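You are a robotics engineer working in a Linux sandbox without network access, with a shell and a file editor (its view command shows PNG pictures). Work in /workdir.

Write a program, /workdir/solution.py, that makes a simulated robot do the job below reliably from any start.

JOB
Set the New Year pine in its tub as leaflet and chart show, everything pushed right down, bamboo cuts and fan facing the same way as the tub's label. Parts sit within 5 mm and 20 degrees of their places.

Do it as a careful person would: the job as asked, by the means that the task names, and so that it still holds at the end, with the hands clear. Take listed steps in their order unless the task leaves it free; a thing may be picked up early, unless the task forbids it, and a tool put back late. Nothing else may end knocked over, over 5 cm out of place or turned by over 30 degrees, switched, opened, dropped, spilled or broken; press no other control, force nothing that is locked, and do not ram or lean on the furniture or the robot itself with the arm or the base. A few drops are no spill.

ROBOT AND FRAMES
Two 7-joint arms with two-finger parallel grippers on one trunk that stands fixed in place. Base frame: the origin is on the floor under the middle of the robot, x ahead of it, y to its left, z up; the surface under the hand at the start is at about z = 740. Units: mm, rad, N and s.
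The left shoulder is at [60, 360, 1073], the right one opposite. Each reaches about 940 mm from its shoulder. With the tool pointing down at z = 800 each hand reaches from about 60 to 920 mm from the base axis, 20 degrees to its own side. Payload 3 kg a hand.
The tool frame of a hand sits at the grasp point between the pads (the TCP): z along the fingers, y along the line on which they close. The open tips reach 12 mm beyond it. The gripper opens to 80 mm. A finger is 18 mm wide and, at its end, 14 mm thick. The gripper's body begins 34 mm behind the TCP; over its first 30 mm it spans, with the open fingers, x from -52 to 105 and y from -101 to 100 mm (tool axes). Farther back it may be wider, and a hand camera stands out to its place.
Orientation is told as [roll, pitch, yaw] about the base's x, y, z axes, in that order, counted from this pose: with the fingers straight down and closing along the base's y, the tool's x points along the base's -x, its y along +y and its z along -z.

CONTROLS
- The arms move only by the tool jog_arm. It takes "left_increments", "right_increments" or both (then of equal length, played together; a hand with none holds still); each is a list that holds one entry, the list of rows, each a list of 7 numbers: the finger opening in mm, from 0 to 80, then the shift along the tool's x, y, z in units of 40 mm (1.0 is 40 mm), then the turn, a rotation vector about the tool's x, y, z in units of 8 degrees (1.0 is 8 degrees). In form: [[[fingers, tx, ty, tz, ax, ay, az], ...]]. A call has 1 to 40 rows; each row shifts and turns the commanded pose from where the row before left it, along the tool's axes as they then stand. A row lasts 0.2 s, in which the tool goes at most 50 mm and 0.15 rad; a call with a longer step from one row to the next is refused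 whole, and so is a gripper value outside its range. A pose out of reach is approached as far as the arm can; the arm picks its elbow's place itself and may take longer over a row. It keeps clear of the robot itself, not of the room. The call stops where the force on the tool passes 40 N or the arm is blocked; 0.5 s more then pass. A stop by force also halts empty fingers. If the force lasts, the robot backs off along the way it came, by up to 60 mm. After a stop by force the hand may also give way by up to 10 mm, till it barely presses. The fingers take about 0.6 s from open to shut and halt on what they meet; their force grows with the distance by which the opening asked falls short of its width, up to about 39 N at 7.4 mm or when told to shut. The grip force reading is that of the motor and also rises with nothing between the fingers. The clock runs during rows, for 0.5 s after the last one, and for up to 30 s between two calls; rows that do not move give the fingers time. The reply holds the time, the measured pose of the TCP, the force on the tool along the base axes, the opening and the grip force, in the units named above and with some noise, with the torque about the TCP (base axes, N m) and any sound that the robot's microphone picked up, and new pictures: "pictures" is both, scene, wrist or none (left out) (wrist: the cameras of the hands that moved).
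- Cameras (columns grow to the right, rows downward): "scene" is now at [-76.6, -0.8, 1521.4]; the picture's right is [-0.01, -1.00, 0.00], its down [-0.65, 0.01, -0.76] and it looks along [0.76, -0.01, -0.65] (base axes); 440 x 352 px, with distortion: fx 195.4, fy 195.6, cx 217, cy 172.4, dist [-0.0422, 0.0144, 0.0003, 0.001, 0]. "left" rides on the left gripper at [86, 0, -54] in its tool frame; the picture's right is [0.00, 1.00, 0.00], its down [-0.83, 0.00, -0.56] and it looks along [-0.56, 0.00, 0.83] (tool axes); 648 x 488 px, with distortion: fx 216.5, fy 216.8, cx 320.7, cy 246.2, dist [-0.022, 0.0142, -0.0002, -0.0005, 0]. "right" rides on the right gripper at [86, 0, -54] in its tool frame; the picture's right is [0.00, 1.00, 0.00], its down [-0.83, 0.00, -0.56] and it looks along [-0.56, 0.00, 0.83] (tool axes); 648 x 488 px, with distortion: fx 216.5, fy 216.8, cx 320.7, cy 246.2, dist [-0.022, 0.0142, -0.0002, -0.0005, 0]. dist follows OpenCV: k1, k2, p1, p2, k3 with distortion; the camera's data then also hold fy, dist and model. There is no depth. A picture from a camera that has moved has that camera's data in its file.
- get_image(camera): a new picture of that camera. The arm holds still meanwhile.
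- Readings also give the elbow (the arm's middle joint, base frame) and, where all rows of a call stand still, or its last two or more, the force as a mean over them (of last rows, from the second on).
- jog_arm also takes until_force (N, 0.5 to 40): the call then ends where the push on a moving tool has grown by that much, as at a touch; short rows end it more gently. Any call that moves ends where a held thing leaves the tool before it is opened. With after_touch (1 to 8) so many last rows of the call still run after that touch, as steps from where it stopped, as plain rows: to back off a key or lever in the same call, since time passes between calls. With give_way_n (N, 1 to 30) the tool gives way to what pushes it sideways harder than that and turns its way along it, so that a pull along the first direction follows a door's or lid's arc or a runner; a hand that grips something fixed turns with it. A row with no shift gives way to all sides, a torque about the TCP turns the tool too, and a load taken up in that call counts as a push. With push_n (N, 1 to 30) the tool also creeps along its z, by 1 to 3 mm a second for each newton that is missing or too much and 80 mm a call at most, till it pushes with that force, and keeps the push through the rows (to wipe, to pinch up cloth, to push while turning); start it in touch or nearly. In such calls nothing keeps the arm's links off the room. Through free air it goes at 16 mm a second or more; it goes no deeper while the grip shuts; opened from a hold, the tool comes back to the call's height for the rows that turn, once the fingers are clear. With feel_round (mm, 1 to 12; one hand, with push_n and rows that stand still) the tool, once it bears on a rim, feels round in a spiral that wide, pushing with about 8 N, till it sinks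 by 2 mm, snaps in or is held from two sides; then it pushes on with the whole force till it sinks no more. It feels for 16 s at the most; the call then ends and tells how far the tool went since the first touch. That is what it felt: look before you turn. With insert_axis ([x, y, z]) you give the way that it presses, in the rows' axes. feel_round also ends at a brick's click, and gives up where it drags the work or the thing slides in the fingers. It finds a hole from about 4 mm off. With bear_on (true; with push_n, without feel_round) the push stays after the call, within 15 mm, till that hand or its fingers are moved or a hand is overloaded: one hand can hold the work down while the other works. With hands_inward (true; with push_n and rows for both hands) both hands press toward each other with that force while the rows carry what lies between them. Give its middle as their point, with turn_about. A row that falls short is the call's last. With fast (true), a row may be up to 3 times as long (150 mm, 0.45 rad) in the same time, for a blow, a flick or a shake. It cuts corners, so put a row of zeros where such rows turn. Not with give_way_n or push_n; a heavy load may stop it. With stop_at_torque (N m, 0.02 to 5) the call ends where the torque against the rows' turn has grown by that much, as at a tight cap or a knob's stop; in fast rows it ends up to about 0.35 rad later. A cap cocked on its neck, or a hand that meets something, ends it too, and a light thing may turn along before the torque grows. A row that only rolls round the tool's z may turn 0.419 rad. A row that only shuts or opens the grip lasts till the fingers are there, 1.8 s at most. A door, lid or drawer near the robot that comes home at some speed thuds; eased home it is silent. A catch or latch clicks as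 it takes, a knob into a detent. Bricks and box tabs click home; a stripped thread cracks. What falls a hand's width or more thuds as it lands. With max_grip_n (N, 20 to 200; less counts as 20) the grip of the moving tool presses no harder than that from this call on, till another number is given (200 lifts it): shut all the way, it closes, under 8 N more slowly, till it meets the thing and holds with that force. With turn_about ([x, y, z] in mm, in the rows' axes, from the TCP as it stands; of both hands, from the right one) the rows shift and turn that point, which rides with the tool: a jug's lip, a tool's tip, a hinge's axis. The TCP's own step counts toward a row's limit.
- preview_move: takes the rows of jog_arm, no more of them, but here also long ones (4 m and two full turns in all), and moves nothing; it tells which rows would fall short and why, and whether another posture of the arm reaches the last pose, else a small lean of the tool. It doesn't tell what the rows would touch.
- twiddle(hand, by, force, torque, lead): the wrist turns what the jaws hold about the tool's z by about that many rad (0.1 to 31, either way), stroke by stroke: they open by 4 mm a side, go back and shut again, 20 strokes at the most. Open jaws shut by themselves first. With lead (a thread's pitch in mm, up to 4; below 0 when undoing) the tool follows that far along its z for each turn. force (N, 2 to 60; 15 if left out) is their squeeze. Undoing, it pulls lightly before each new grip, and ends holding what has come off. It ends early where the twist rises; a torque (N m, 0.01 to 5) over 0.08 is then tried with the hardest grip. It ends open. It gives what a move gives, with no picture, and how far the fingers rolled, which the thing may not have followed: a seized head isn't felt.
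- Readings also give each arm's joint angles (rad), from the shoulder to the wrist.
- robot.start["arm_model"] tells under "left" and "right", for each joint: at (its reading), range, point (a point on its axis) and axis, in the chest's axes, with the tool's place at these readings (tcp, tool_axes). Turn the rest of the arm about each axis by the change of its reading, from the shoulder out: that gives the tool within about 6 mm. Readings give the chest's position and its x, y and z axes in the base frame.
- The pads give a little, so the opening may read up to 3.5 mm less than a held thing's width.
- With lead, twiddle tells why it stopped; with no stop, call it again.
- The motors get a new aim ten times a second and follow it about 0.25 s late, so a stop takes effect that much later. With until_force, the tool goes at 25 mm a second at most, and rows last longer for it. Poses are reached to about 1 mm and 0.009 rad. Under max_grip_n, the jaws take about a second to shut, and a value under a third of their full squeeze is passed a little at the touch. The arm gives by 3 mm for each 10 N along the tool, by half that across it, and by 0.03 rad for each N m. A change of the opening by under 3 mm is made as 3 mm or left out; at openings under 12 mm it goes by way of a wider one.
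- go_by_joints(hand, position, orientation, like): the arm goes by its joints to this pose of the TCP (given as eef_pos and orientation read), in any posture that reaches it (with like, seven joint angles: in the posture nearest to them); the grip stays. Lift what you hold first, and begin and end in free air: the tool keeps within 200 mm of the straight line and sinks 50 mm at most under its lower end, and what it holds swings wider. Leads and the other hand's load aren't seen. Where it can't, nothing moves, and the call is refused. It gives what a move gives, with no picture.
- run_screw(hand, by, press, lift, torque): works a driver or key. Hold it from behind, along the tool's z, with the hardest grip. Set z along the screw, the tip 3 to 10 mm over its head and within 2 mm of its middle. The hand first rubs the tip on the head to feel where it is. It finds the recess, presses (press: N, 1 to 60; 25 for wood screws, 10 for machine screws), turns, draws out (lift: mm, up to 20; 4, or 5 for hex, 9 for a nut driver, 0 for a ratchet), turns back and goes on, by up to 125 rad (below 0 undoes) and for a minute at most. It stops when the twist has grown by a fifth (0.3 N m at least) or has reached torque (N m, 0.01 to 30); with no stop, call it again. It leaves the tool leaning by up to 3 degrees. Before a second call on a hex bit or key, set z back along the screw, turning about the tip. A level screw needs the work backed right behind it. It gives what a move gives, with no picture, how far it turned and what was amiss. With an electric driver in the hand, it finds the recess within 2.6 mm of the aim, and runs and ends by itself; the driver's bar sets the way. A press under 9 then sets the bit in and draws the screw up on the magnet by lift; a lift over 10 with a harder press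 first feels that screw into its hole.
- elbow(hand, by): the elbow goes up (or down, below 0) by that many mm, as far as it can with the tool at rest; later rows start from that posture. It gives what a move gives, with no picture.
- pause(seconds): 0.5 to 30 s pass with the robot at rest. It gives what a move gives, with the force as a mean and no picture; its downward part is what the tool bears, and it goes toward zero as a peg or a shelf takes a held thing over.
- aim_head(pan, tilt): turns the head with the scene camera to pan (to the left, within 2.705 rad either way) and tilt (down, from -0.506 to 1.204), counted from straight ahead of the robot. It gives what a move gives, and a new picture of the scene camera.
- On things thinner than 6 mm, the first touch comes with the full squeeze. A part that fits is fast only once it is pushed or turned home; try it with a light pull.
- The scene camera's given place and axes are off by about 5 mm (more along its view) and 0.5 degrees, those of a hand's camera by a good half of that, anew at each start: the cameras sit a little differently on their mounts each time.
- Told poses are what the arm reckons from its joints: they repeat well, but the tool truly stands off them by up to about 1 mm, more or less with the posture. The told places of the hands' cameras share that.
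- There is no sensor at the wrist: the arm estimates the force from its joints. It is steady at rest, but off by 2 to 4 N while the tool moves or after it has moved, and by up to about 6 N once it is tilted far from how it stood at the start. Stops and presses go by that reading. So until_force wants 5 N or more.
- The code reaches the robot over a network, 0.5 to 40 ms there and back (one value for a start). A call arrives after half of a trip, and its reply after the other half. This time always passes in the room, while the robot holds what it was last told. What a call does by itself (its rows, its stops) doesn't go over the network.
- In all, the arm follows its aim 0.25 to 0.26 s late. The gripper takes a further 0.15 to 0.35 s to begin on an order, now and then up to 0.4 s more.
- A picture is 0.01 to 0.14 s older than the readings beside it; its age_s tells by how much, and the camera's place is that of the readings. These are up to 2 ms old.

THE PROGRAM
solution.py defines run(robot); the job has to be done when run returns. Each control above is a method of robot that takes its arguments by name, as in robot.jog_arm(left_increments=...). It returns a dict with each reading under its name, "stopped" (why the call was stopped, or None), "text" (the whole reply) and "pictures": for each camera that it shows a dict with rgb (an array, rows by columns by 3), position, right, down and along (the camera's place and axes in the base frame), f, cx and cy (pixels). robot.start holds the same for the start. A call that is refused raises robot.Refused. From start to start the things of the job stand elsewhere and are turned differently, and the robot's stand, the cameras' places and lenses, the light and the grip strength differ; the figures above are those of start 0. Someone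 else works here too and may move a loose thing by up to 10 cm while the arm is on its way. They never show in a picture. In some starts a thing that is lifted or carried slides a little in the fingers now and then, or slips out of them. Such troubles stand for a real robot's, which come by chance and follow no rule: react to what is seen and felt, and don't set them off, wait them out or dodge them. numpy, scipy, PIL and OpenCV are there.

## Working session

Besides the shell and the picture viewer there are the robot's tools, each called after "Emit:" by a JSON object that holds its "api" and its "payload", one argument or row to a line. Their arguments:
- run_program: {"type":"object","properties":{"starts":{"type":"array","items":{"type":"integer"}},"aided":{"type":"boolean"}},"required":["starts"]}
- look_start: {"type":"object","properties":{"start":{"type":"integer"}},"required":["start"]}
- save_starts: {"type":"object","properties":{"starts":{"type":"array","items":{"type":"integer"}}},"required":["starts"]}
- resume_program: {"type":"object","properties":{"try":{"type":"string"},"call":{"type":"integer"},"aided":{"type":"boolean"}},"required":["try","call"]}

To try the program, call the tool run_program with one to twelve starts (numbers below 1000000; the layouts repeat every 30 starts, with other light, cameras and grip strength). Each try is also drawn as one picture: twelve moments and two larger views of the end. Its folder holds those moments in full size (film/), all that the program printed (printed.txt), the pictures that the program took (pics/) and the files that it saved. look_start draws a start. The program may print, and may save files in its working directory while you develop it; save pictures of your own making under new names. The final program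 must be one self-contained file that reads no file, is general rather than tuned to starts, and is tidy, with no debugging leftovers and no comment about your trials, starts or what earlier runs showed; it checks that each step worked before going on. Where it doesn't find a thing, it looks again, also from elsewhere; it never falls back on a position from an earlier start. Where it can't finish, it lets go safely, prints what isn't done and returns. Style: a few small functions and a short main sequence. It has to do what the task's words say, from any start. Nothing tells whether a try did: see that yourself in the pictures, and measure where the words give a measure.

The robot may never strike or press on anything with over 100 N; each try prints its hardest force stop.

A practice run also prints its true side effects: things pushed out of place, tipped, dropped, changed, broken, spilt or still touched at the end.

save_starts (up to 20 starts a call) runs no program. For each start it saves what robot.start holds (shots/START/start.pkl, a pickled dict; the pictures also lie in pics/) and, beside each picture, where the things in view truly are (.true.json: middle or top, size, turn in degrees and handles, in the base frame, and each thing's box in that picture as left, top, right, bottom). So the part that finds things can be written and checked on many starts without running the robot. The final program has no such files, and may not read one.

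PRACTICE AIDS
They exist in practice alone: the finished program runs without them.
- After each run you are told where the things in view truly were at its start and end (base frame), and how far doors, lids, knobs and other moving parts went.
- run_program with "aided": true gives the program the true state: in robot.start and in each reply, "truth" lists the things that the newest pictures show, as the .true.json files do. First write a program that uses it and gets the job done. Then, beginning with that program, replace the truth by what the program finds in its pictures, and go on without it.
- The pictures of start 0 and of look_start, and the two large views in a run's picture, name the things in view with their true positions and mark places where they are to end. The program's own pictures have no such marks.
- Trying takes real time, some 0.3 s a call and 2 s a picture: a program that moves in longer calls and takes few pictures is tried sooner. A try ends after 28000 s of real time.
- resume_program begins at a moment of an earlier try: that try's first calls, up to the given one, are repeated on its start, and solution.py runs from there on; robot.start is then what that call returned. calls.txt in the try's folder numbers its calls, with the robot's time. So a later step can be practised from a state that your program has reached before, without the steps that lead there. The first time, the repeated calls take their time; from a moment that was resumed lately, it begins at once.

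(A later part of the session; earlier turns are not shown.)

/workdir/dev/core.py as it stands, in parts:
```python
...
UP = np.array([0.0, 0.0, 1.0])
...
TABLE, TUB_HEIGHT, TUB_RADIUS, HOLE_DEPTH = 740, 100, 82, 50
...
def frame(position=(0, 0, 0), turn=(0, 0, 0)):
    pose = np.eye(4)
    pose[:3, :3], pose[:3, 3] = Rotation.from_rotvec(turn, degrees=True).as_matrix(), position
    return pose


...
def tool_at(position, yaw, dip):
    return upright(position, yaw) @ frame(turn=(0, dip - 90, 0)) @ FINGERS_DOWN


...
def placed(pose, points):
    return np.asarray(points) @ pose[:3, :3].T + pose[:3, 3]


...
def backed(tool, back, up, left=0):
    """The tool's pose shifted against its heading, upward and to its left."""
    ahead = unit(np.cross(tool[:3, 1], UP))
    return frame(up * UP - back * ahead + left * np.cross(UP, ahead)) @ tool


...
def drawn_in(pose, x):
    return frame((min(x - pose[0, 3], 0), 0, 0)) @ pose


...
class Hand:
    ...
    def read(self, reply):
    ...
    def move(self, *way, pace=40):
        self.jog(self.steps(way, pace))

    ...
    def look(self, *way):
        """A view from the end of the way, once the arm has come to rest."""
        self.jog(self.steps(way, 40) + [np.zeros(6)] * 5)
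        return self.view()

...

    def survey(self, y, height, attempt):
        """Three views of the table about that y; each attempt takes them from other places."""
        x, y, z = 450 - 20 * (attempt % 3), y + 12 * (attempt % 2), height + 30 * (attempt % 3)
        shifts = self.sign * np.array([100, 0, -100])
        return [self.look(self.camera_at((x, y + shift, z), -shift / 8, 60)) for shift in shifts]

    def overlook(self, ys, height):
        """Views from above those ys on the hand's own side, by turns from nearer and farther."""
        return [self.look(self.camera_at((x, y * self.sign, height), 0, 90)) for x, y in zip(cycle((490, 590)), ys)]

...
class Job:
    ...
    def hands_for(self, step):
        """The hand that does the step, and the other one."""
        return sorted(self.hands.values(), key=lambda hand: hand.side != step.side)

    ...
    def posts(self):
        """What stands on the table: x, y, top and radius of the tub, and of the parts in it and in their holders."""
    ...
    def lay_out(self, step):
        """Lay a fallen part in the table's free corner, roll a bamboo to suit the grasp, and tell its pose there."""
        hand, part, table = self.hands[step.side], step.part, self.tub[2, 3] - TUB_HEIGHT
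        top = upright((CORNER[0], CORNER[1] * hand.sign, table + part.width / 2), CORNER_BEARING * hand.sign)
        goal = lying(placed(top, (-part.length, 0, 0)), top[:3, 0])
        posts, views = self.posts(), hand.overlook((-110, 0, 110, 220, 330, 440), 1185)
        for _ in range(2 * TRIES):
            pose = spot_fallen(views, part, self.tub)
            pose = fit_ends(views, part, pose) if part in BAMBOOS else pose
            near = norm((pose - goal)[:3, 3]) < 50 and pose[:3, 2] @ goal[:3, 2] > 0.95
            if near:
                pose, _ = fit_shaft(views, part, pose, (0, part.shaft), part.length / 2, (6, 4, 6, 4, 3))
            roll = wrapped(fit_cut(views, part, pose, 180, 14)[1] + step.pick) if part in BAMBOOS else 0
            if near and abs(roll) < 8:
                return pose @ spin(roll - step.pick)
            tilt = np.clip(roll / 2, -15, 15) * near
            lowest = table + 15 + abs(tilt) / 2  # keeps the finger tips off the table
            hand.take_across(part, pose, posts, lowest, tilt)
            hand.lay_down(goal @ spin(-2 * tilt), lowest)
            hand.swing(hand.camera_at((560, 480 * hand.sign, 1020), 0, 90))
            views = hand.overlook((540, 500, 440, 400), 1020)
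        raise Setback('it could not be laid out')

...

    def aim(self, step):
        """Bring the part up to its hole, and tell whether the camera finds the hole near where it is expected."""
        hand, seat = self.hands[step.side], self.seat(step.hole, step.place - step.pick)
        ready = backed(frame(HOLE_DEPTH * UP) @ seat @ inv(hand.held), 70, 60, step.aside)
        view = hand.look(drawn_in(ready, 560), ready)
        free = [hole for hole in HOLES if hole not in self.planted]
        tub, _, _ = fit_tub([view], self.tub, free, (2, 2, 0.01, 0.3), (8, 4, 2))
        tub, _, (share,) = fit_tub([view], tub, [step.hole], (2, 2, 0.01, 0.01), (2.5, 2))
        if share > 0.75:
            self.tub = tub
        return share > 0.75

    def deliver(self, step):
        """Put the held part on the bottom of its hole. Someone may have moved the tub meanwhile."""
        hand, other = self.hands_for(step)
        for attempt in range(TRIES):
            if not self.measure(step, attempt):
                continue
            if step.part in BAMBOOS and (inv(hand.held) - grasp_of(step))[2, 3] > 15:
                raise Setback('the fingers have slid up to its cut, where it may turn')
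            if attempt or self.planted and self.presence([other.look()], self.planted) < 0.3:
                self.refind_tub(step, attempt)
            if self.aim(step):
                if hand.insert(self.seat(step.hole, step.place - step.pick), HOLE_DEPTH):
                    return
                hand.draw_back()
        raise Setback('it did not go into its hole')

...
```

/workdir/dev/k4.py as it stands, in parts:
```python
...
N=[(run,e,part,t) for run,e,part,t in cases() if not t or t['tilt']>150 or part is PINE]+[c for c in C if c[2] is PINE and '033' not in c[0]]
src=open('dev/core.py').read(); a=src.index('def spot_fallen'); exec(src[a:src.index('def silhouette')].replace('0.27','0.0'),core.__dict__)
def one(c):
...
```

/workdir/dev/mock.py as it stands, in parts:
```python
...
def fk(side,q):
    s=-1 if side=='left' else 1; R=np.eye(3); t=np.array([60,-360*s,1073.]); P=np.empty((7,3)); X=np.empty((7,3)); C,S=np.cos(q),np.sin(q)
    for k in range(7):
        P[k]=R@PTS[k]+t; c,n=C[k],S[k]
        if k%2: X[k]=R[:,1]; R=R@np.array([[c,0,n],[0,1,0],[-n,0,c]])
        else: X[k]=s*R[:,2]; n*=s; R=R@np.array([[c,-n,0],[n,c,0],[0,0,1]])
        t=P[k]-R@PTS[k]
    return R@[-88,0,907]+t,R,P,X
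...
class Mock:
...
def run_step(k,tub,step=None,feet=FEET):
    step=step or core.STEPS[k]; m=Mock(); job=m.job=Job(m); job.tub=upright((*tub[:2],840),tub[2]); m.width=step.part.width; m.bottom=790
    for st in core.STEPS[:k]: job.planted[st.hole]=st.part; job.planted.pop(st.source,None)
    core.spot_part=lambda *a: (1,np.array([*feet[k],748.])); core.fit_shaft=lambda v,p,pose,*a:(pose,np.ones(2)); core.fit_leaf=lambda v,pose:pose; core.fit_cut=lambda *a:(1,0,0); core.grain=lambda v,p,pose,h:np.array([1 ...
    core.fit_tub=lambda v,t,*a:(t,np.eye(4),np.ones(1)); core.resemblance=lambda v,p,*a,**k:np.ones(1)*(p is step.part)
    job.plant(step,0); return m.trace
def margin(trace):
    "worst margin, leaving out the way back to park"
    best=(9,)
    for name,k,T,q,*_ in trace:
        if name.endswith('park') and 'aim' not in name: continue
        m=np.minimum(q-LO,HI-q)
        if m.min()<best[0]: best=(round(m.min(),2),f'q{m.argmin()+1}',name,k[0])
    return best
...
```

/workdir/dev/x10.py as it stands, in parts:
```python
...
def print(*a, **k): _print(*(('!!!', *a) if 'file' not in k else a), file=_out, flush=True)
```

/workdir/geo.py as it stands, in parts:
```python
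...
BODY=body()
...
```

```bash
cd /workdir && python - <<'E'
s=open('dev/core.py').read()
def rep(a,b):
    global s
    assert s.count(a)==1,(s.count(a),a)
    s=s.replace(a,b)
rep('''    def survey(self, y, height, attempt):''','''    def stand_aside(self):
        """Go outward from the waiting place, so that the other arm can reach across."""
        self.move(frame((0, 110 * self.sign, 0)) @ self.pose)

    def survey(self, y, height, attempt):''')
rep('''    def aim(self, step):
        """Bring the part up to its hole, and tell whether the camera finds the hole near where it is expected."""
        hand, seat = self.hands[step.side], self.seat(step.hole, step.place - step.pick)
        ready = backed(frame(HOLE_DEPTH * UP) @ seat @ inv(hand.held), 70, 60, step.aside)
        view = hand.look(drawn_in(ready, 560), ready)
''','''    def aim(self, step, attempt):
        """Bring the part up to its hole, and tell whether the camera finds the hole near where it is expected."""
        (hand, other), seat = self.hands_for(step), self.seat(step.hole, step.place - step.pick)
        ready = backed(frame(HOLE_DEPTH * UP) @ seat @ inv(hand.held), 70, 60, step.aside * (1 + attempt % 3 / 4))
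        other.stand_aside()
        hand.move(drawn_in(ready, 560))
        view = hand.look(ready)
''')
rep("if self.aim(step):","if self.aim(step, attempt):")
rep('''        hand, part, table = self.hands[step.side], step.part, self.tub[2, 3] - TUB_HEIGHT
''','''        (hand, other), part, table = self.hands_for(step), step.part, self.tub[2, 3] - TUB_HEIGHT
''')
rep('''        posts, views = self.posts(), hand.overlook((-110, 0, 110, 220, 330, 440), 1185)
''','''        posts = self.posts()
        other.stand_aside()
        views = hand.overlook((-110, 0, 110, 220, 330, 440), 1185)
''')
open('dev/core.py','w').write(s)
m=open('dev/mock.py').read()
m=m.replace("core.fit_tub=lambda v,t,*a:(t,np.eye(4),np.ones(1))","core.fit_tub=lambda v,t,*a:(t,np.eye(4),np.ones(1)*0.9)").replace("core.fit_cut=lambda *a:(1,0,0)","core.fit_cut=lambda *a:(1,0,0)")
open('dev/mock.py','w').write(m)
E
cat > dev/m6.py <<'E'
from mock import *
from geo import BODY
from scipy.spatial.distance import cdist
from multiprocessing import Pool
def shape(side,T,q):
    t,R,P,X=fk(side,q); L=np.linspace(0,1,6)[:,None]; fl=placed(T,(0,0,-160))
    pts=[(P[3]+(P[4]-P[3])*0+(P[5]-P[3])*L,65),(P[5]+(fl-P[5])*L,55),(placed(T,BODY[::9]),0)]
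    return np.vstack([p for p,r in pts]),np.concatenate([[r]*len(p) for p,r in pts])
def gap(a,b): return (cdist(a[0],b[0])-a[1][:,None]-b[1]).min()
def job(a):
    k,tub=a; m=Mock(); S={s:shape(s,m.T[s],m.q[s]) for s in m.T}; R={}; mg=margin(tr:=run_step(k,tub))
    for name,side,T,q,*_ in tr[::2]:
        S[side]=shape(side,T,q); R[name]=min(R.get(name,999),gap(S['left'],S['right']))
    return k,tub,R,mg
if __name__=='__main__':
    print('blocked case',gap(shape('right',tool_at((561,148,1057),-17.5,50),np.array([0.398,0.511,0.66,1.607,-1.105,1.175,1.768])),shape('left',tool_at((470,330,1170),-15,55),np.array([0.101,-0.787,-0.049,2.73,0.141,0.604,-0.293]))))
    X=Pool(8).map(job,[(k,t) for k in range(10) for t in [(x,y,w) for x in (692,770) for y in (-50,50) for w in (-35,35)]])
    for k in range(10):
        W={}
        for kk,t,R,mg in X:
            if kk==k:
                for n,d in R.items():
                    if d<W.get(n,(999,))[0]: W[n]=(round(d),t)
        print(k,min((x[3],x[1]) for x in X if x[0]==k),[(n,*v) for n,v in sorted(W.items(),key=lambda x:x[1][0])[:3]])
E
cd dev && timeout 550 python m6.py
```

```text
blocked case 8.598819820054967
0 ((np.float64(0.25), 'q4', 'measure.look_at.look', 'r'), (692, -50, -35)) [('measure.look_at.look', 60, (692, -50, -35)), ('measure.park', 72, (692, -50, -35)), ('let_go', 220, (692, -50, 35))]
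1 ((np.float64(0.16), 'q7', 'aim', 'l'), (692, -50, 35)) [('measure.look_at.look', 39, (692, -50, -35)), ('measure.park', 60, (770, 50, 35)), ('aim.look', 97, (770, -50, 35))]
2 ((np.float64(0.25), 'q4', 'measure.look_at.look', 'r'), (692, -50, -35)) [('measure.look_at.look', 49, (770, 50, 35)), ('measure.park', 71, (770, 50, 35)), ('check.look', 200, (692, -50, 35))]
3 ((np.float64(-0.46), 'q4', 'check.look', 'r'), (770, 50, 35)) [('measure.look_at.look', 58, (692, -50, -35)), ('measure.park', 59, (692, -50, -35)), ('aim.look', 262, (692, 50, -35))]
4 ((np.float64(0.25), 'q4', 'measure.look_at.look', 'l'), (692, -50, -35)) [('measure.look_at.look', 56, (770, 50, 35)), ('measure.park', 69, (770, 50, 35)), ('check.look', 112, (692, 50, -35))]
5 ((np.float64(0.25), 'q4', 'measure.look_at.look', 'r'), (692, -50, -35)) [('take.pick.inspect.look', 31, (692, -50, 35)), ('measure.look_at.look', 54, (770, -50, -35)), ('measure.park', 56, (770, 50, 35))]
6 ((np.float64(-0.14), 'q7', 'aim', 'l'), (692, 50, 35)) [('measure.look_at.look', 78, (770, 50, 35)), ('measure.park', 78, (692, -50, -35)), ('let_go', 98, (692, -50, 35))]
7 ((np.float64(0.1), 'q7', 'measure.look', 'r'), (692, -50, -35)) [('measure.look_at.look', 67, (770, 50, 35)), ('measure.park', 68, (692, -50, -35)), ('let_go', 129, (692, 50, -35))]
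8 ((np.float64(0.07), 'q1', 'insert.push_down.<genexpr>.feel', 'r'), (770, -50, 35)) [('measure.look_at.look', 30, (692, -50, -35)), ('measure.park', 52, (770, 50, 35)), ('let_go', 189, (692, 50, -35))]
9 ((np.float64(-0.52), 'q4', 'check.look', 'r'), (770, 50, -35)) [('measure.look_at.look', 46, (770, 50, 35)), ('aim', 52, (770, 50, -35)), ('aim.look', 56, (692, 50, -35))]
```

```bash
cd /workdir; wc -l dev/core.py solution.py; diff dev/core.py dev/core_v7.py
```

```text
  923 dev/core.py
  915 solution.py
 1838 total
531,534d530
<     def stand_aside(self):
<         """Go outward from the waiting place, so that the other arm can reach across."""
<         self.move(frame((0, 110 * self.sign, 0)) @ self.pose)
< 
746c742
<         (hand, other), part, table = self.hands_for(step), step.part, self.tub[2, 3] - TUB_HEIGHT
---
>         hand, part, table = self.hands[step.side], step.part, self.tub[2, 3] - TUB_HEIGHT
749,751c745
<         posts = self.posts()
<         other.stand_aside()
<         views = hand.overlook((-110, 0, 110, 220, 330, 440), 1185)
---
>         posts, views = self.posts(), hand.overlook((-110, 0, 110, 220, 330, 440), 1185)
801c795
<     def aim(self, step, attempt):
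---
>     def aim(self, step):
803,807c797,799
<         (hand, other), seat = self.hands_for(step), self.seat(step.hole, step.place - step.pick)
<         ready = backed(frame(HOLE_DEPTH * UP) @ seat @ inv(hand.held), 70, 60, step.aside * (1 + attempt % 3 / 4))
<         other.stand_aside()
<         hand.move(drawn_in(ready, 560))
<         view = hand.look(ready)
---
>         hand, seat = self.hands[step.side], self.seat(step.hole, step.place - step.pick)
>         ready = backed(frame(HOLE_DEPTH * UP) @ seat @ inv(hand.held), 70, 60, step.aside)
>         view = hand.look(drawn_in(ready, 560), ready)
825c817
<             if self.aim(step, attempt):
---
>             if self.aim(step):
```

```bash
cd /workdir; sed -n 1,470p dev/core.py
```

```text
"""Set up the New Year pine: find the tub and each part by camera, and plant the parts in the leaflet's order.

Poses are 4x4 matrices in the base frame, in mm; angles are in degrees. The tub's frame lies in the middle of its
top, with x pointing away from the label. A part's frame lies at its foot, with z up the part and x away from its face.
"""
from collections import namedtuple
from contextlib import suppress
from functools import cached_property
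from itertools import cycle, product

import cv2
import numpy as np
from numpy.linalg import inv, norm
from scipy.ndimage import correlate1d, gaussian_filter, map_coordinates
from scipy.optimize import least_squares
from scipy.spatial.transform import Rotation

UP = np.array([0.0, 0.0, 1.0])
FINGERS_DOWN = np.diag([-1.0, 1.0, -1.0, 1.0])
TABLE, TUB_HEIGHT, TUB_RADIUS, HOLE_DEPTH = 740, 100, 82, 50
HOLDER_FLOOR, HOLDER_DEPTH = 8, 34
CARRY_HEIGHT = TABLE + 195  # of a part's foot, over the low parts in the front holders
CORNER, CORNER_BEARING = (650, 590), 78  # where the left hand lays the top of a fallen part; the right one mirrors it
TRIES = 6

# Postures at the waiting place, as joint angles.
ELBOW_UP = [0.1, -0.8, 0, 2.7, 0.1, 0.6, -0.3]
SHOULDER_TURNED = [-0.7, -0.8, 0.7, 2.7, 1.2, 0.6, -1.1]  # leaves the shoulder room to head far across the table
ELBOW_OUT = [-1.87, 1.42, 2.3, 2.6, -1.2, 1.26, 0.64]  # lets the wrist hold the fingers flat, low and near the body

# Discs that cover the hand when its fingers point down: x and y in the tool's frame, height over the TCP, and radius.
HAND_PLAN = [*((0, y, 34, 20) for y in np.linspace(-82, 82, 9)),
             (-40, 0, 45, 18), (92, 0, 48, 21), (0, 0, 105, 49), (-45, -45, 112, 34)]

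# The chart: x, y and radius of each hole in the tub's frame. The fan's hole is a slot.
HOLES = {'tall': (46, 0, 15.6), 'medium': (12, 18.5, 15.6), 'short': (12, -18.5, 15.6),
         'left pine': (20, 59, 6.6), 'right pine': (20, -59, 6.6), 'fan': (-16, 0, 0),
         'rosette': (-56, 0, 6.6), 'berry': (-28, -52, 6.6), 'plum': (-28, 52, 6.6)}

# Colours as log(green / red), log(blue / green) and log(green).
COLOURS = {'cane': (0.3, -0.9, 4.6), 'cut': (-0.05, -0.12, 5.3), 'gold': (-0.28, -0.9, 4.9),
           'stem': (0.17, -0.5, 3.6), 'needles': (0.1, -0.2, 2.9), 'lit green': (0.28, -0.52, 4.2),
           'pink': (-0.35, 0.05, 4.9), 'red': (-1.45, -0.2, 3.35), 'purple': (-0.72, 0.5, 3.5)}

# width: where it is gripped; shaft, radius: its plain lower end, which is flat if the radius is 0; tip: the length of
# that end's taper and its scale in x and y; mix: weights of red, green and blue in which that end looks dark;
# bands: colour, lower and upper height and half width of the stretches by which the part is known.
Part = namedtuple('Part', 'name length width shaft radius tip mix bands')


def bamboo(name, length):
    bands = [('cane', 60, 100, 15), ('cane', length - 82, length - 64, 15), ('cut', length - 44, length - 22, 0)]
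    return Part(name, length, 30, length - 60, 14.5, (3, 0.8, 0.8), (1, -0.5, 0), bands)


def sprig(name, length, width, shaft, *crown):
    bands = [('stem', 42, shaft - 10, 6), (*crown, width / 2)]
    return Part(name, length, width, shaft, 6, (7, 0.45, 0.45), (1, 0, 0), bands)


BAMBOOS = TALL, MEDIUM, SHORT = bamboo('tall bamboo', 300), bamboo('medium bamboo', 250), bamboo('short bamboo', 205)
PINE = sprig('pine sprig', 205, 40, 84, 'needles', 115, 185)
ROSETTE = sprig('purple rosette', 97, 48, 66, 'purple', 86, 100)
BERRY = sprig('red berry sprig', 163, 34, 84, 'red', 108, 152)
PLUM = sprig('plum blossom sprig', 183, 35, 84, 'pink', 105, 168)
FAN = Part('gold fan', 134, 12, 88, 0, (4, 0.3, 0.95), (0, 1, 0), [('red', 56, 86, 6), ('gold', 96, 104, 12)])

# The hand takes the part `below` its top and `back` from its axis, with the fingers `dip` under the level. To clear
# the neighbours it heads `pick` to the left of the part's x and `place` to the left of the tub's x, and it looks at
# the hole from `aside` to the left. The part comes out of a holder, or out of the tub's hole `source`.
Step = namedtuple('Step', 'part side hole below back dip pick place aside posture source', defaults=[ELBOW_UP, None])
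STEPS = [Step(TALL, 'left', 'tall', 52, 3, 57, -15, -15, 45),
         Step(SHORT, 'left', 'short', 54, 4, 48, -8, -8, -45),
         Step(MEDIUM, 'left', 'medium', 50, 3, 52, -30, -30, 45),
         Step(PINE, 'right', 'right pine', 22, 3, 47, 43, 53, 45),
         # Only the left hand can set the left pine; the right hand passes it over by way of a free hole.
         Step(PINE, 'right', 'rosette', 22, 3, 50, -5, 20, -45),
         Step(PINE, 'left', 'left pine', 22, 3, 47, -25, -56, -45, SHOULDER_TURNED, source='rosette'),
         Step(FAN, 'left', 'fan', 60, 6, 45, 0, 0, 45, ELBOW_OUT),
         Step(ROSETTE, 'right', 'rosette', 10, 2, 60, 18, 8, -45),
         Step(BERRY, 'right', 'berry', 22, 2, 58, 16, 24, -45),
         Step(PLUM, 'right', 'plum', 22, 2, 50, 5, 12, 45)]


class Setback(Exception):
    """A step did not work."""


class Missing(Setback):
    """The part does not stand where it was sought."""


class OutOfReach(Setback):
    """The arm could not get there in its present posture."""


# ---------------------------------------------------------------- poses

def frame(position=(0, 0, 0), turn=(0, 0, 0)):
    pose = np.eye(4)
    pose[:3, :3], pose[:3, 3] = Rotation.from_rotvec(turn, degrees=True).as_matrix(), position
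    return pose


def upright(position, yaw):
    return frame(position, (0, 0, yaw))


def spin(yaw):
    return upright((0, 0, 0), yaw)


def tool_at(position, yaw, dip):
    return upright(position, yaw) @ frame(turn=(0, dip - 90, 0)) @ FINGERS_DOWN


def lying(foot, axis):
    """The pose of a part that lies along that axis with its face up."""
    return upright(foot, bearing(axis)) @ frame(turn=(0, np.degrees(np.arccos(axis[2])), 0))


def bearing(vector):
    return np.degrees(np.arctan2(vector[1], vector[0]))


def wrapped(angle):
    return (angle + 180) % 360 - 180


def placed(pose, points):
    return np.asarray(points) @ pose[:3, :3].T + pose[:3, 3]


def unit(vectors):
    return vectors / norm(vectors, axis=-1, keepdims=True)


def grid(xs, ys, zs):
    return np.stack(np.meshgrid(xs, ys, zs, indexing='ij'), -1).squeeze()


def grasp_of(step):
    """The tool's pose in the part's frame."""
    return upright((0, 0, step.part.length - step.below), step.pick) @ tool_at((-step.back, 0, 0), 0, step.dip)


def backed(tool, back, up, left=0):
    """The tool's pose shifted against its heading, upward and to its left."""
    ahead = unit(np.cross(tool[:3, 1], UP))
    return frame(up * UP - back * ahead + left * np.cross(UP, ahead)) @ tool


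def raised(pose, height):
    return frame(max(height - pose[2, 3], 0) * UP) @ pose


def drawn_in(pose, x):
    return frame((min(x - pose[0, 3], 0), 0, 0)) @ pose


# ---------------------------------------------------------------- pictures

class View:
    """A picture and the pose of the camera that took it."""

    def __init__(self, picture, pose):
        self.rgb, self.pose = np.asarray(picture['rgb'], np.float32), pose
        self.focal = np.array([picture['f'], picture.get('fy', picture['f'])])
        self.centre = np.array([picture['cx'], picture['cy']])
        self.dist = picture.get('dist', [0] * 5)

    def project(self, points, remount=np.eye(4)):
        seen = placed(inv(self.pose @ remount), points)
        x, y = np.moveaxis(seen[..., :2] / np.maximum(seen[..., 2:], 1), -1, 0)
        k1, k2, p1, p2, k3 = self.dist
        r2 = np.minimum(x * x + y * y, 4)
        gain = 1 + r2 * (k1 + r2 * (k2 + r2 * k3))
        return np.stack([x * gain + 2 * p1 * x * y + p2 * (r2 + 2 * x * x),
                         y * gain + 2 * p2 * x * y + p1 * (r2 + 2 * y * y)], -1) * self.focal + self.centre

    @cached_property
    def tones(self):
        red, green, blue = np.moveaxis(np.log(gaussian_filter(self.rgb, (0.7, 0.7, 0)) + 12), -1, 0)
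        return np.stack([green - red, blue - green, green], -1)

    def likeness(self, colour):
        return np.exp(-0.5 * (((self.tones - COLOURS[colour]) / (0.27, 0.27, 0.7)) ** 2).sum(-1))


def sample(image, pixels, outside=0.0):
    return map_coordinates(image, [pixels[..., 1], pixels[..., 0]], order=1, cval=outside)


def find_edges(image, pixels, outward, reach):
    """The strongest step from dark to light within reach of each pixel, and how far it is to be trusted."""
    steps = np.arange(-reach - 1, reach + 1.01, 0.25)
    lines = pixels[:, None] + steps[:, None] * outward[:, None]
    profile = np.mean([sample(image, lines + k * outward[:, None, ::-1] * [1, -1], np.nan) for k in (-1, 0, 1)], 0)
    rise, steps = np.nan_to_num(profile[:, 8:] - profile[:, :-8]), steps[4:-4]
    peak, top = steps[rise.argmax(1)], rise.max(1)
    weight = np.clip(rise - 0.6 * top[:, None], 0, None) * (np.abs(steps - peak[:, None]) <= 1.5) + 1e-9
    found = pixels + (weight @ steps / weight.sum(1))[:, None] * outward
    return found, ((top > 4) & (np.abs(peak) < reach)) * np.minimum(top / 15, 1)


def fit_outlines(outlines, images, spread, reaches):
    """The correction x that lays the outlines of something dark on the images' edges, and the share that fits in each.

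    outlines(x) gives, for each image, pairs of pixels that point clockwise round the dark area.
    spread is the likely size of x, and reaches tells how many pixels away each round seeks the edges.
    """
    count, spread = len(spread), np.r_[spread, [0.7] * len(images)]  # blur lets an outline swell or shrink a little
    x = 0 * spread
    for reach in reaches:
        marks = []
        for image, (pixels, onward) in zip(images, outlines(x[:count])):
            outward = unit(onward - pixels)[:, ::-1] * [1, -1]
            marks.append((outward, *find_edges(image, pixels, outward, reach)))

        def misses(x):
            return [(((pixels - found) * outward).sum(1) + swell, trust)
                    for (pixels, _), (outward, found, trust), swell in zip(outlines(x[:count]), marks, x[count:])]

        def residuals(x):
            softened = [trust * miss / (1 + (6 * miss / reach) ** 2) ** 0.25 for miss, trust in misses(x)]
            return np.concatenate([*softened, x / spread])

        x = least_squares(residuals, x, x_scale=spread, max_nfev=15).x
    return x[:count], np.array([np.mean((np.abs(miss) < 1) & (trust > 0)) for miss, trust in misses(x)])


# ---------------------------------------------------------------- the tub

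def rims(holes):
    """Pairs of points that point clockwise round the holes, in the tub's frame."""
    pairs = []
    for x, y, radius in (HOLES[name] for name in holes):
        turns = np.linspace(0, -2 * np.pi, 24 if radius > 10 else 16, endpoint=False) + [[0], [-0.01]]
        ring = np.stack([np.cos(turns), np.sin(turns), 0 * turns], -1)
        slot = [3.1, 6.6, 0] * ring / np.abs(ring).max(-1, keepdims=True)
        pairs.append([x, y, 0] + (radius * ring if radius else slot))
    return np.concatenate(pairs, 1)


def spot_tub(views, top, planted):
    """The tub's rough pose: a green disc at that height, with the chart's pattern of dark holes and planted parts."""
    plan = grid(np.arange(500, 950, 2.0), np.arange(-250, 250, 2.0), top)
    green = np.mean([sample(np.clip(view.tones[..., 0] / 0.1, -1, 1), view.project(plan)) for view in views], 0)
    light = np.mean([sample(view.tones[..., 2], view.project(plan), 4.5) for view in views], 0)
    distance = 2 * np.hypot(*np.mgrid[-50:51, -50:51])

    def contrast(image, inner, outer):
        core, ring = distance < inner - 1, (distance > inner + 1) & (distance < outer)
        return cv2.filter2D(image, -1, core / core.sum() - ring / ring.sum())

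    def evidence(hole, radius):
        if hole in planted:
            feet = plan.reshape(-1, 3) - HOLE_DEPTH * UP
            return resemblance(views, planted[hole], feet, in_tub=True).reshape(light.shape)
        return np.minimum(-contrast(light, radius or 5, radius + 8), 0.7)

    def scores(yaw):
        shifts = np.rint(placed(spin(yaw), [(x, y, 0) for x, y, _ in HOLES.values()]) / -2).astype(int)
        return disc + sum(np.roll(mark, shift[:2], (0, 1)) for mark, shift in zip(marks, shifts))

    disc = 2 * contrast(green, TUB_RADIUS, 98)
    marks = [evidence(hole, radius) for hole, (_, _, radius) in HOLES.items()]
    yaw = max(np.arange(-180, 180, 1.5), key=lambda yaw: scores(yaw).max())
    return upright(plan.reshape(-1, 3)[scores(yaw).argmax()], yaw)


def fit_tub(views, tub, holes, spread, reaches, doubt=1e-3):
    """The tub's pose from the holes' rims, the error of the camera's mount, and the share of the rims that fits.

    With a doubt of 1 the camera may be off on its mount, and the arm a little off its told place in each view.
    """
    pairs, play = rims(holes), doubt * np.array([2, 2, 4, 0.3, 0.3, 0.3] + [0.5] * 3 * len(views))

    def corrected(x):
        return tub @ upright(x[:3], x[3]), frame(x[4:7], x[7:10])

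    def outlines(x):
        pose, remount = corrected(x)
        return [view.project(placed(pose, pairs) + shift, remount) for view, shift in zip(views, x[10:].reshape(-1, 3))]

    x, shares = fit_outlines(outlines, [view.rgb[..., 1] for view in views], (*spread, *play), reaches)
    return *corrected(x), shares


# ---------------------------------------------------------------- the parts

def resemblance(views, part, feet, axes=UP, in_tub=False):
    """How well the part's bands show along these axes from each of these feet.

    In a holder, the part's colours end at its sides. In the tub they need not, and others may hide its lowest band.
    """
    bands = part.bands[in_tub:]
    scores = np.zeros((len(bands), len(feet)))
    for view in views:
        aside = unit(np.cross(axes, feet - view.pose[:3, 3]))[:, None]
        for score, (colour, low, high, half) in zip(scores, bands):
            image, line = view.likeness(colour), feet[:, None] + np.linspace(low, high, 6)[:, None] * axes[..., None, :]
            lanes = [(-half / 2, 0.5), (half / 2, 0.5)]
            if half and not in_tub:
                lanes += [(-half - 4, -0.4), (half + 4, -0.4)]
            score += sum(gain * sample(image, view.project(line + shift * aside)).mean(1) for shift, gain in lanes)
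    return np.clip(scores / len(views), 0, 1).prod(0) ** (1 / len(bands))


def spot_part(views, part, tub, y):
    """How well the best place about that y resembles the standing part, and its foot."""
    floor = tub[2, 3] - TUB_HEIGHT + HOLDER_FLOOR
    feet = grid(np.arange(540, 900, 3.0), y + np.arange(-210, 211, 3.0), floor).reshape(-1, 3)
    distance = norm(feet[:, :2] - tub[:2, 3], axis=1)
    score = resemblance(views, part, feet) * (distance > TUB_RADIUS + (15 if part in BAMBOOS else 55))
    if part is PINE:  # of the two, take the one nearer the tub
        nearest = feet[np.where(score > 0.6 * score.max(), distance, np.inf).argmin()]
        score *= norm(feet - nearest, axis=1) < 40
    return score.max(), feet[score.argmax()]


def spot_fallen(views, part, tub):
    """The pose of the part where it lies on the table or leans on something."""
    (_, _, _, thin), (colour, low, high, wide) = part.bands[:2]
    bands = [('cane' if part in BAMBOOS else 'lit green', 8, part.shaft - 8, thin),
             ('lit green' if part is PINE else colour, low, high, wide)]
    table, turns, random = tub[2, 3] - TUB_HEIGHT, np.radians(np.arange(0, 360, 5)), np.random.default_rng(0)
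    plan = grid(np.arange(500, 950, 6.0), np.arange(-640, 640, 6.0), table + wide + np.arange(0, 50, 22))
    tint = sum(sample(view.likeness(bands[1][0]), view.project(plan)) for view in views)
    tint = (tint - gaussian_filter(tint, (4, 4, 0))) * (norm(plan[..., :2] - tub[:2, 3], axis=-1) > TUB_RADIUS + 15)
    ends = np.array([(crown - (low + high) / 2 * np.array([np.cos(turn), np.sin(turn), 0]), crown)
                     for crown in plan.reshape(-1, 3)[np.argsort(-tint, None)[:500]] for turn in turns])
    for spread in (8, 6, 4, 3, 2, 1, 0):
        score = resemblance(views, part._replace(bands=bands), ends[:, 0], unit(ends[:, 1] - ends[:, 0]))
        ends = np.repeat(ends[np.argsort(-score)[:40]], 50, 0) + random.normal(0, spread, (2000, 2, 3))
        ends[..., 2] = np.maximum(ends[..., 2], table + np.array([thin, wide]))
    if score.max() < 0.27:
        raise Missing('it was not found')
    return lying(ends[0, 0], unit(ends[0, 1] - ends[0, 0]))


def silhouette(view, part, pose, low, high):
    """Pairs of points that point clockwise along the outline of the part's shaft between two heights, in its frame."""
    turns = np.linspace(0, 2 * np.pi, 48, endpoint=False)
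    flat = np.array([(2.5, 6), (2.5, -6), (-2.5, -6), (-2.5, 6)])
    section = part.radius * np.c_[np.cos(turns), np.sin(turns)] if part.radius else flat
    rings = [(low, 1), (high, 1)] if low else [(0, part.tip[1:]), (part.tip[0], 1), (high, 1)]
    shape = np.array([(*point, z) for z, scale in rings for point in section * scale])
    seen = placed(inv(view.pose) @ pose, shape)
    corners = shape[cv2.convexHull(np.float32(seen[:, :2] / seen[:, 2:]), returnPoints=False)[:, 0]]
    sides = np.roll(corners, -1, 0) - corners
    ends = np.r_[0, np.cumsum(norm(sides, axis=1) * ((corners[:, 2] < 10) | (sides[:, 2] != 0)))]
    runs = np.arange(0.5, ends[-1], 1.5)
    k = np.searchsorted(ends, runs) - 1
    return corners[k] + ((runs - ends[k]) + [[0], [0.1]])[..., None] * unit(sides[k])


def fit_shaft(views, part, pose, span, pivot, spread):
    """The part's pose, shifted and leant about the pivot's height till its shaft fits, and the shares that fit."""
    pairs = [silhouette(view, part, pose, *span) for view in views]

    def corrected(x):
        return pose @ frame(x[:3] + pivot * UP, (*x[3:], 0)) @ frame(-pivot * UP)

    x, shares = fit_outlines(lambda x: [view.project(placed(corrected(x), pair)) for view, pair in zip(views, pairs)],
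                             [view.rgb @ np.float32(part.mix) for view in views], spread, (14, 7, 4, 2.5, 2.5))
    return corrected(x), shares


def fit_leaf(views, pose):
    """The fan's pose, turned the way it faces: only in the leaf's true plane do the views agree on its print."""
    leaf = [(-2, y, z) for y in range(-20, 21) for z in range(108, 129) if np.hypot(y, 1.3 * (z - 119)) < 20]
    poses = [pose @ spin(yaw) for yaw in np.arange(-45, 45, 0.5)]
    points = np.array([placed(turned, leaf) for turned in poses])
    tones = np.array([sample(gaussian_filter(view.rgb[..., 1], 0.7), view.project(points)) for view in views])
    return poses[(unit(tones - tones.mean(-1, keepdims=True)).sum(0) ** 2).sum(-1).argmax()]


def fit_cut(views, part, pose, turn, leeway):
    """How well the bamboo's green ends at a level foot and a slanting cut, and the best turn and lengthwise shift."""
    angles, yaws = np.radians(np.arange(0, 360, 3)), np.arange(-turn, turn)
    outward = -np.c_[np.cos(angles), np.sin(angles), 0 * angles][:, None] @ pose[:3, :3].T
    skin = placed(pose, np.arange(-leeway - 10, part.length + leeway + 10)[:, None] * UP) + 15 * outward
    green = sum(sample(np.clip(view.tones[..., 0] / 0.25, -1, 1), view.project(skin))
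                * ((unit(view.pose[:3, 3] - skin) * outward).sum(-1) > 0.3) for view in views)
    ends = correlate1d(green, np.sign(np.arange(7, -8, -1)))[:, 10:]
    rims = np.rint(part.length - 30 - 24 * np.cos(angles - np.radians(yaws)[:, None])).astype(int)
    scores = np.array([(ends[range(len(angles)), rims + shift] - ends[:, shift]).sum(1) for shift in range(2 * leeway)])
    shift, k = np.unravel_index(scores.argmax(), scores.shape)
    return scores.max() / 400 / len(views), yaws[k], shift - leeway


def fit_ends(views, part, pose):
    """A lying bamboo's pose the right way round, shifted along its axis to where its ends are."""
    poses = [pose, lying(placed(pose, (part.length - 30) * UP), -pose[:3, 2])]
    (_, _, shift), pose = max(((fit_cut(views, part, pose, 180, 70), pose) for pose in poses), key=lambda fit: fit[0])
    return pose @ frame(shift * UP)


def holds(part):
    """The heights at which the fingers find an even hold across the part, each with its width there."""
    if part in BAMBOOS:
        return [(height, part.width) for height in range(12, part.length - 55, 6)]
    crown = part.bands[1][1]
    return ([(height, 2 * part.radius) for height in range(12, crown - 30, 6)]
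            + [(height, part.width) for height in range(crown + 15, part.length - 10, 6)])


def grain(view, part, pose, heights):
    """How the tones change along the part at these heights, as a unit vector."""
    spots = np.stack(np.meshgrid(-part.width / 4, np.linspace(-0.3, 0.3, 11) * part.width, heights), -1)[:, 0]
    tones = np.array([sample(view.tones[..., k], view.project(placed(pose, spots))).mean(0) for k in range(3)])
    return unit((tones[:, 6:] - tones[:, :-6]).ravel())


# ---------------------------------------------------------------- the hands

class Hand:
    """One arm with its gripper and camera."""

    def __init__(self, robot, side):
        self.robot, self.side, self.sign = robot, side, 1 if side == 'left' else -1
        self.shoulder, self.opening, self.bias = np.array([60, 360 * self.sign, 1073]), 80, np.zeros(3)
        self.station = np.array([545, 150 * self.sign, TABLE + 30])  # where it holds a part's foot for both cameras
        self.held = None  # the pose of the part in the tool's frame
        self.read(robot.start)
        camera = robot.start['pictures'][side]
        axes = Rotation.from_matrix(np.transpose([camera[axis] for axis in ('right', 'down', 'along')]))
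        self.mount = inv(self.pose) @ frame(camera['position'], axes.as_rotvec(degrees=True))

    def read(self, reply):
        turn = Rotation.from_euler('xyz', reply[self.side + '_orientation']).as_rotvec(degrees=True)
        self.pose = frame(reply[self.side + '_eef_pos'] + self.bias, turn) @ FINGERS_DOWN
        self.gap = reply[self.side + '_finger_gap']
        empty = self.gap < 5 or reply[self.side + '_grasp_force'] < 3 or 'left the tool' in (reply.get('stopped') or '')
        if self.held is not None and empty:
            self.held = None
            raise Setback('it slipped out of the fingers')
        return reply

    def steps(self, way, pace):
        """Shifts and turns, in the units of a row, that go straight from pose to pose at `pace` mm a row."""
        steps = []
        for start, end in zip((self.pose, *way), way):
            change = inv(start) @ end
            shift, turn = change[:3, 3], Rotation.from_matrix(change[:3, :3]).as_rotvec(degrees=True)
            count = int(max(norm(shift), 5.5 * norm(turn)) / pace) + 1
            shift, turn = shift / count, turn / count
            steps += [(*shift @ frame(turn=k * turn)[:3, :3] / 40, *turn / 8) for k in range(count)]
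        return steps

    def jog(self, steps, **options):
        rows = [[float(number) for number in (self.opening, *step)] for step in steps]
        for k in range(0, len(rows), 40):
            reply = self.read(self.robot.jog_arm(**{self.side + '_increments': [rows[k:k + 40]]}, **options))
            if reply['stopped']:
                break
        if reply['stopped'] and 'until_force' not in options:
            raise Setback(f'the {self.side} arm was stopped ({reply["stopped"]})')
        return reply

    def move(self, *way, pace=40):
        self.jog(self.steps(way, pace))

    def reach(self, pose, pace):
        """Come to rest at the pose."""
        for _ in range(2):
            self.jog(self.steps([pose], pace) + [np.zeros(6)] * 4)
            if norm((self.pose - pose)[:3, 3]) < 4:
                return
```

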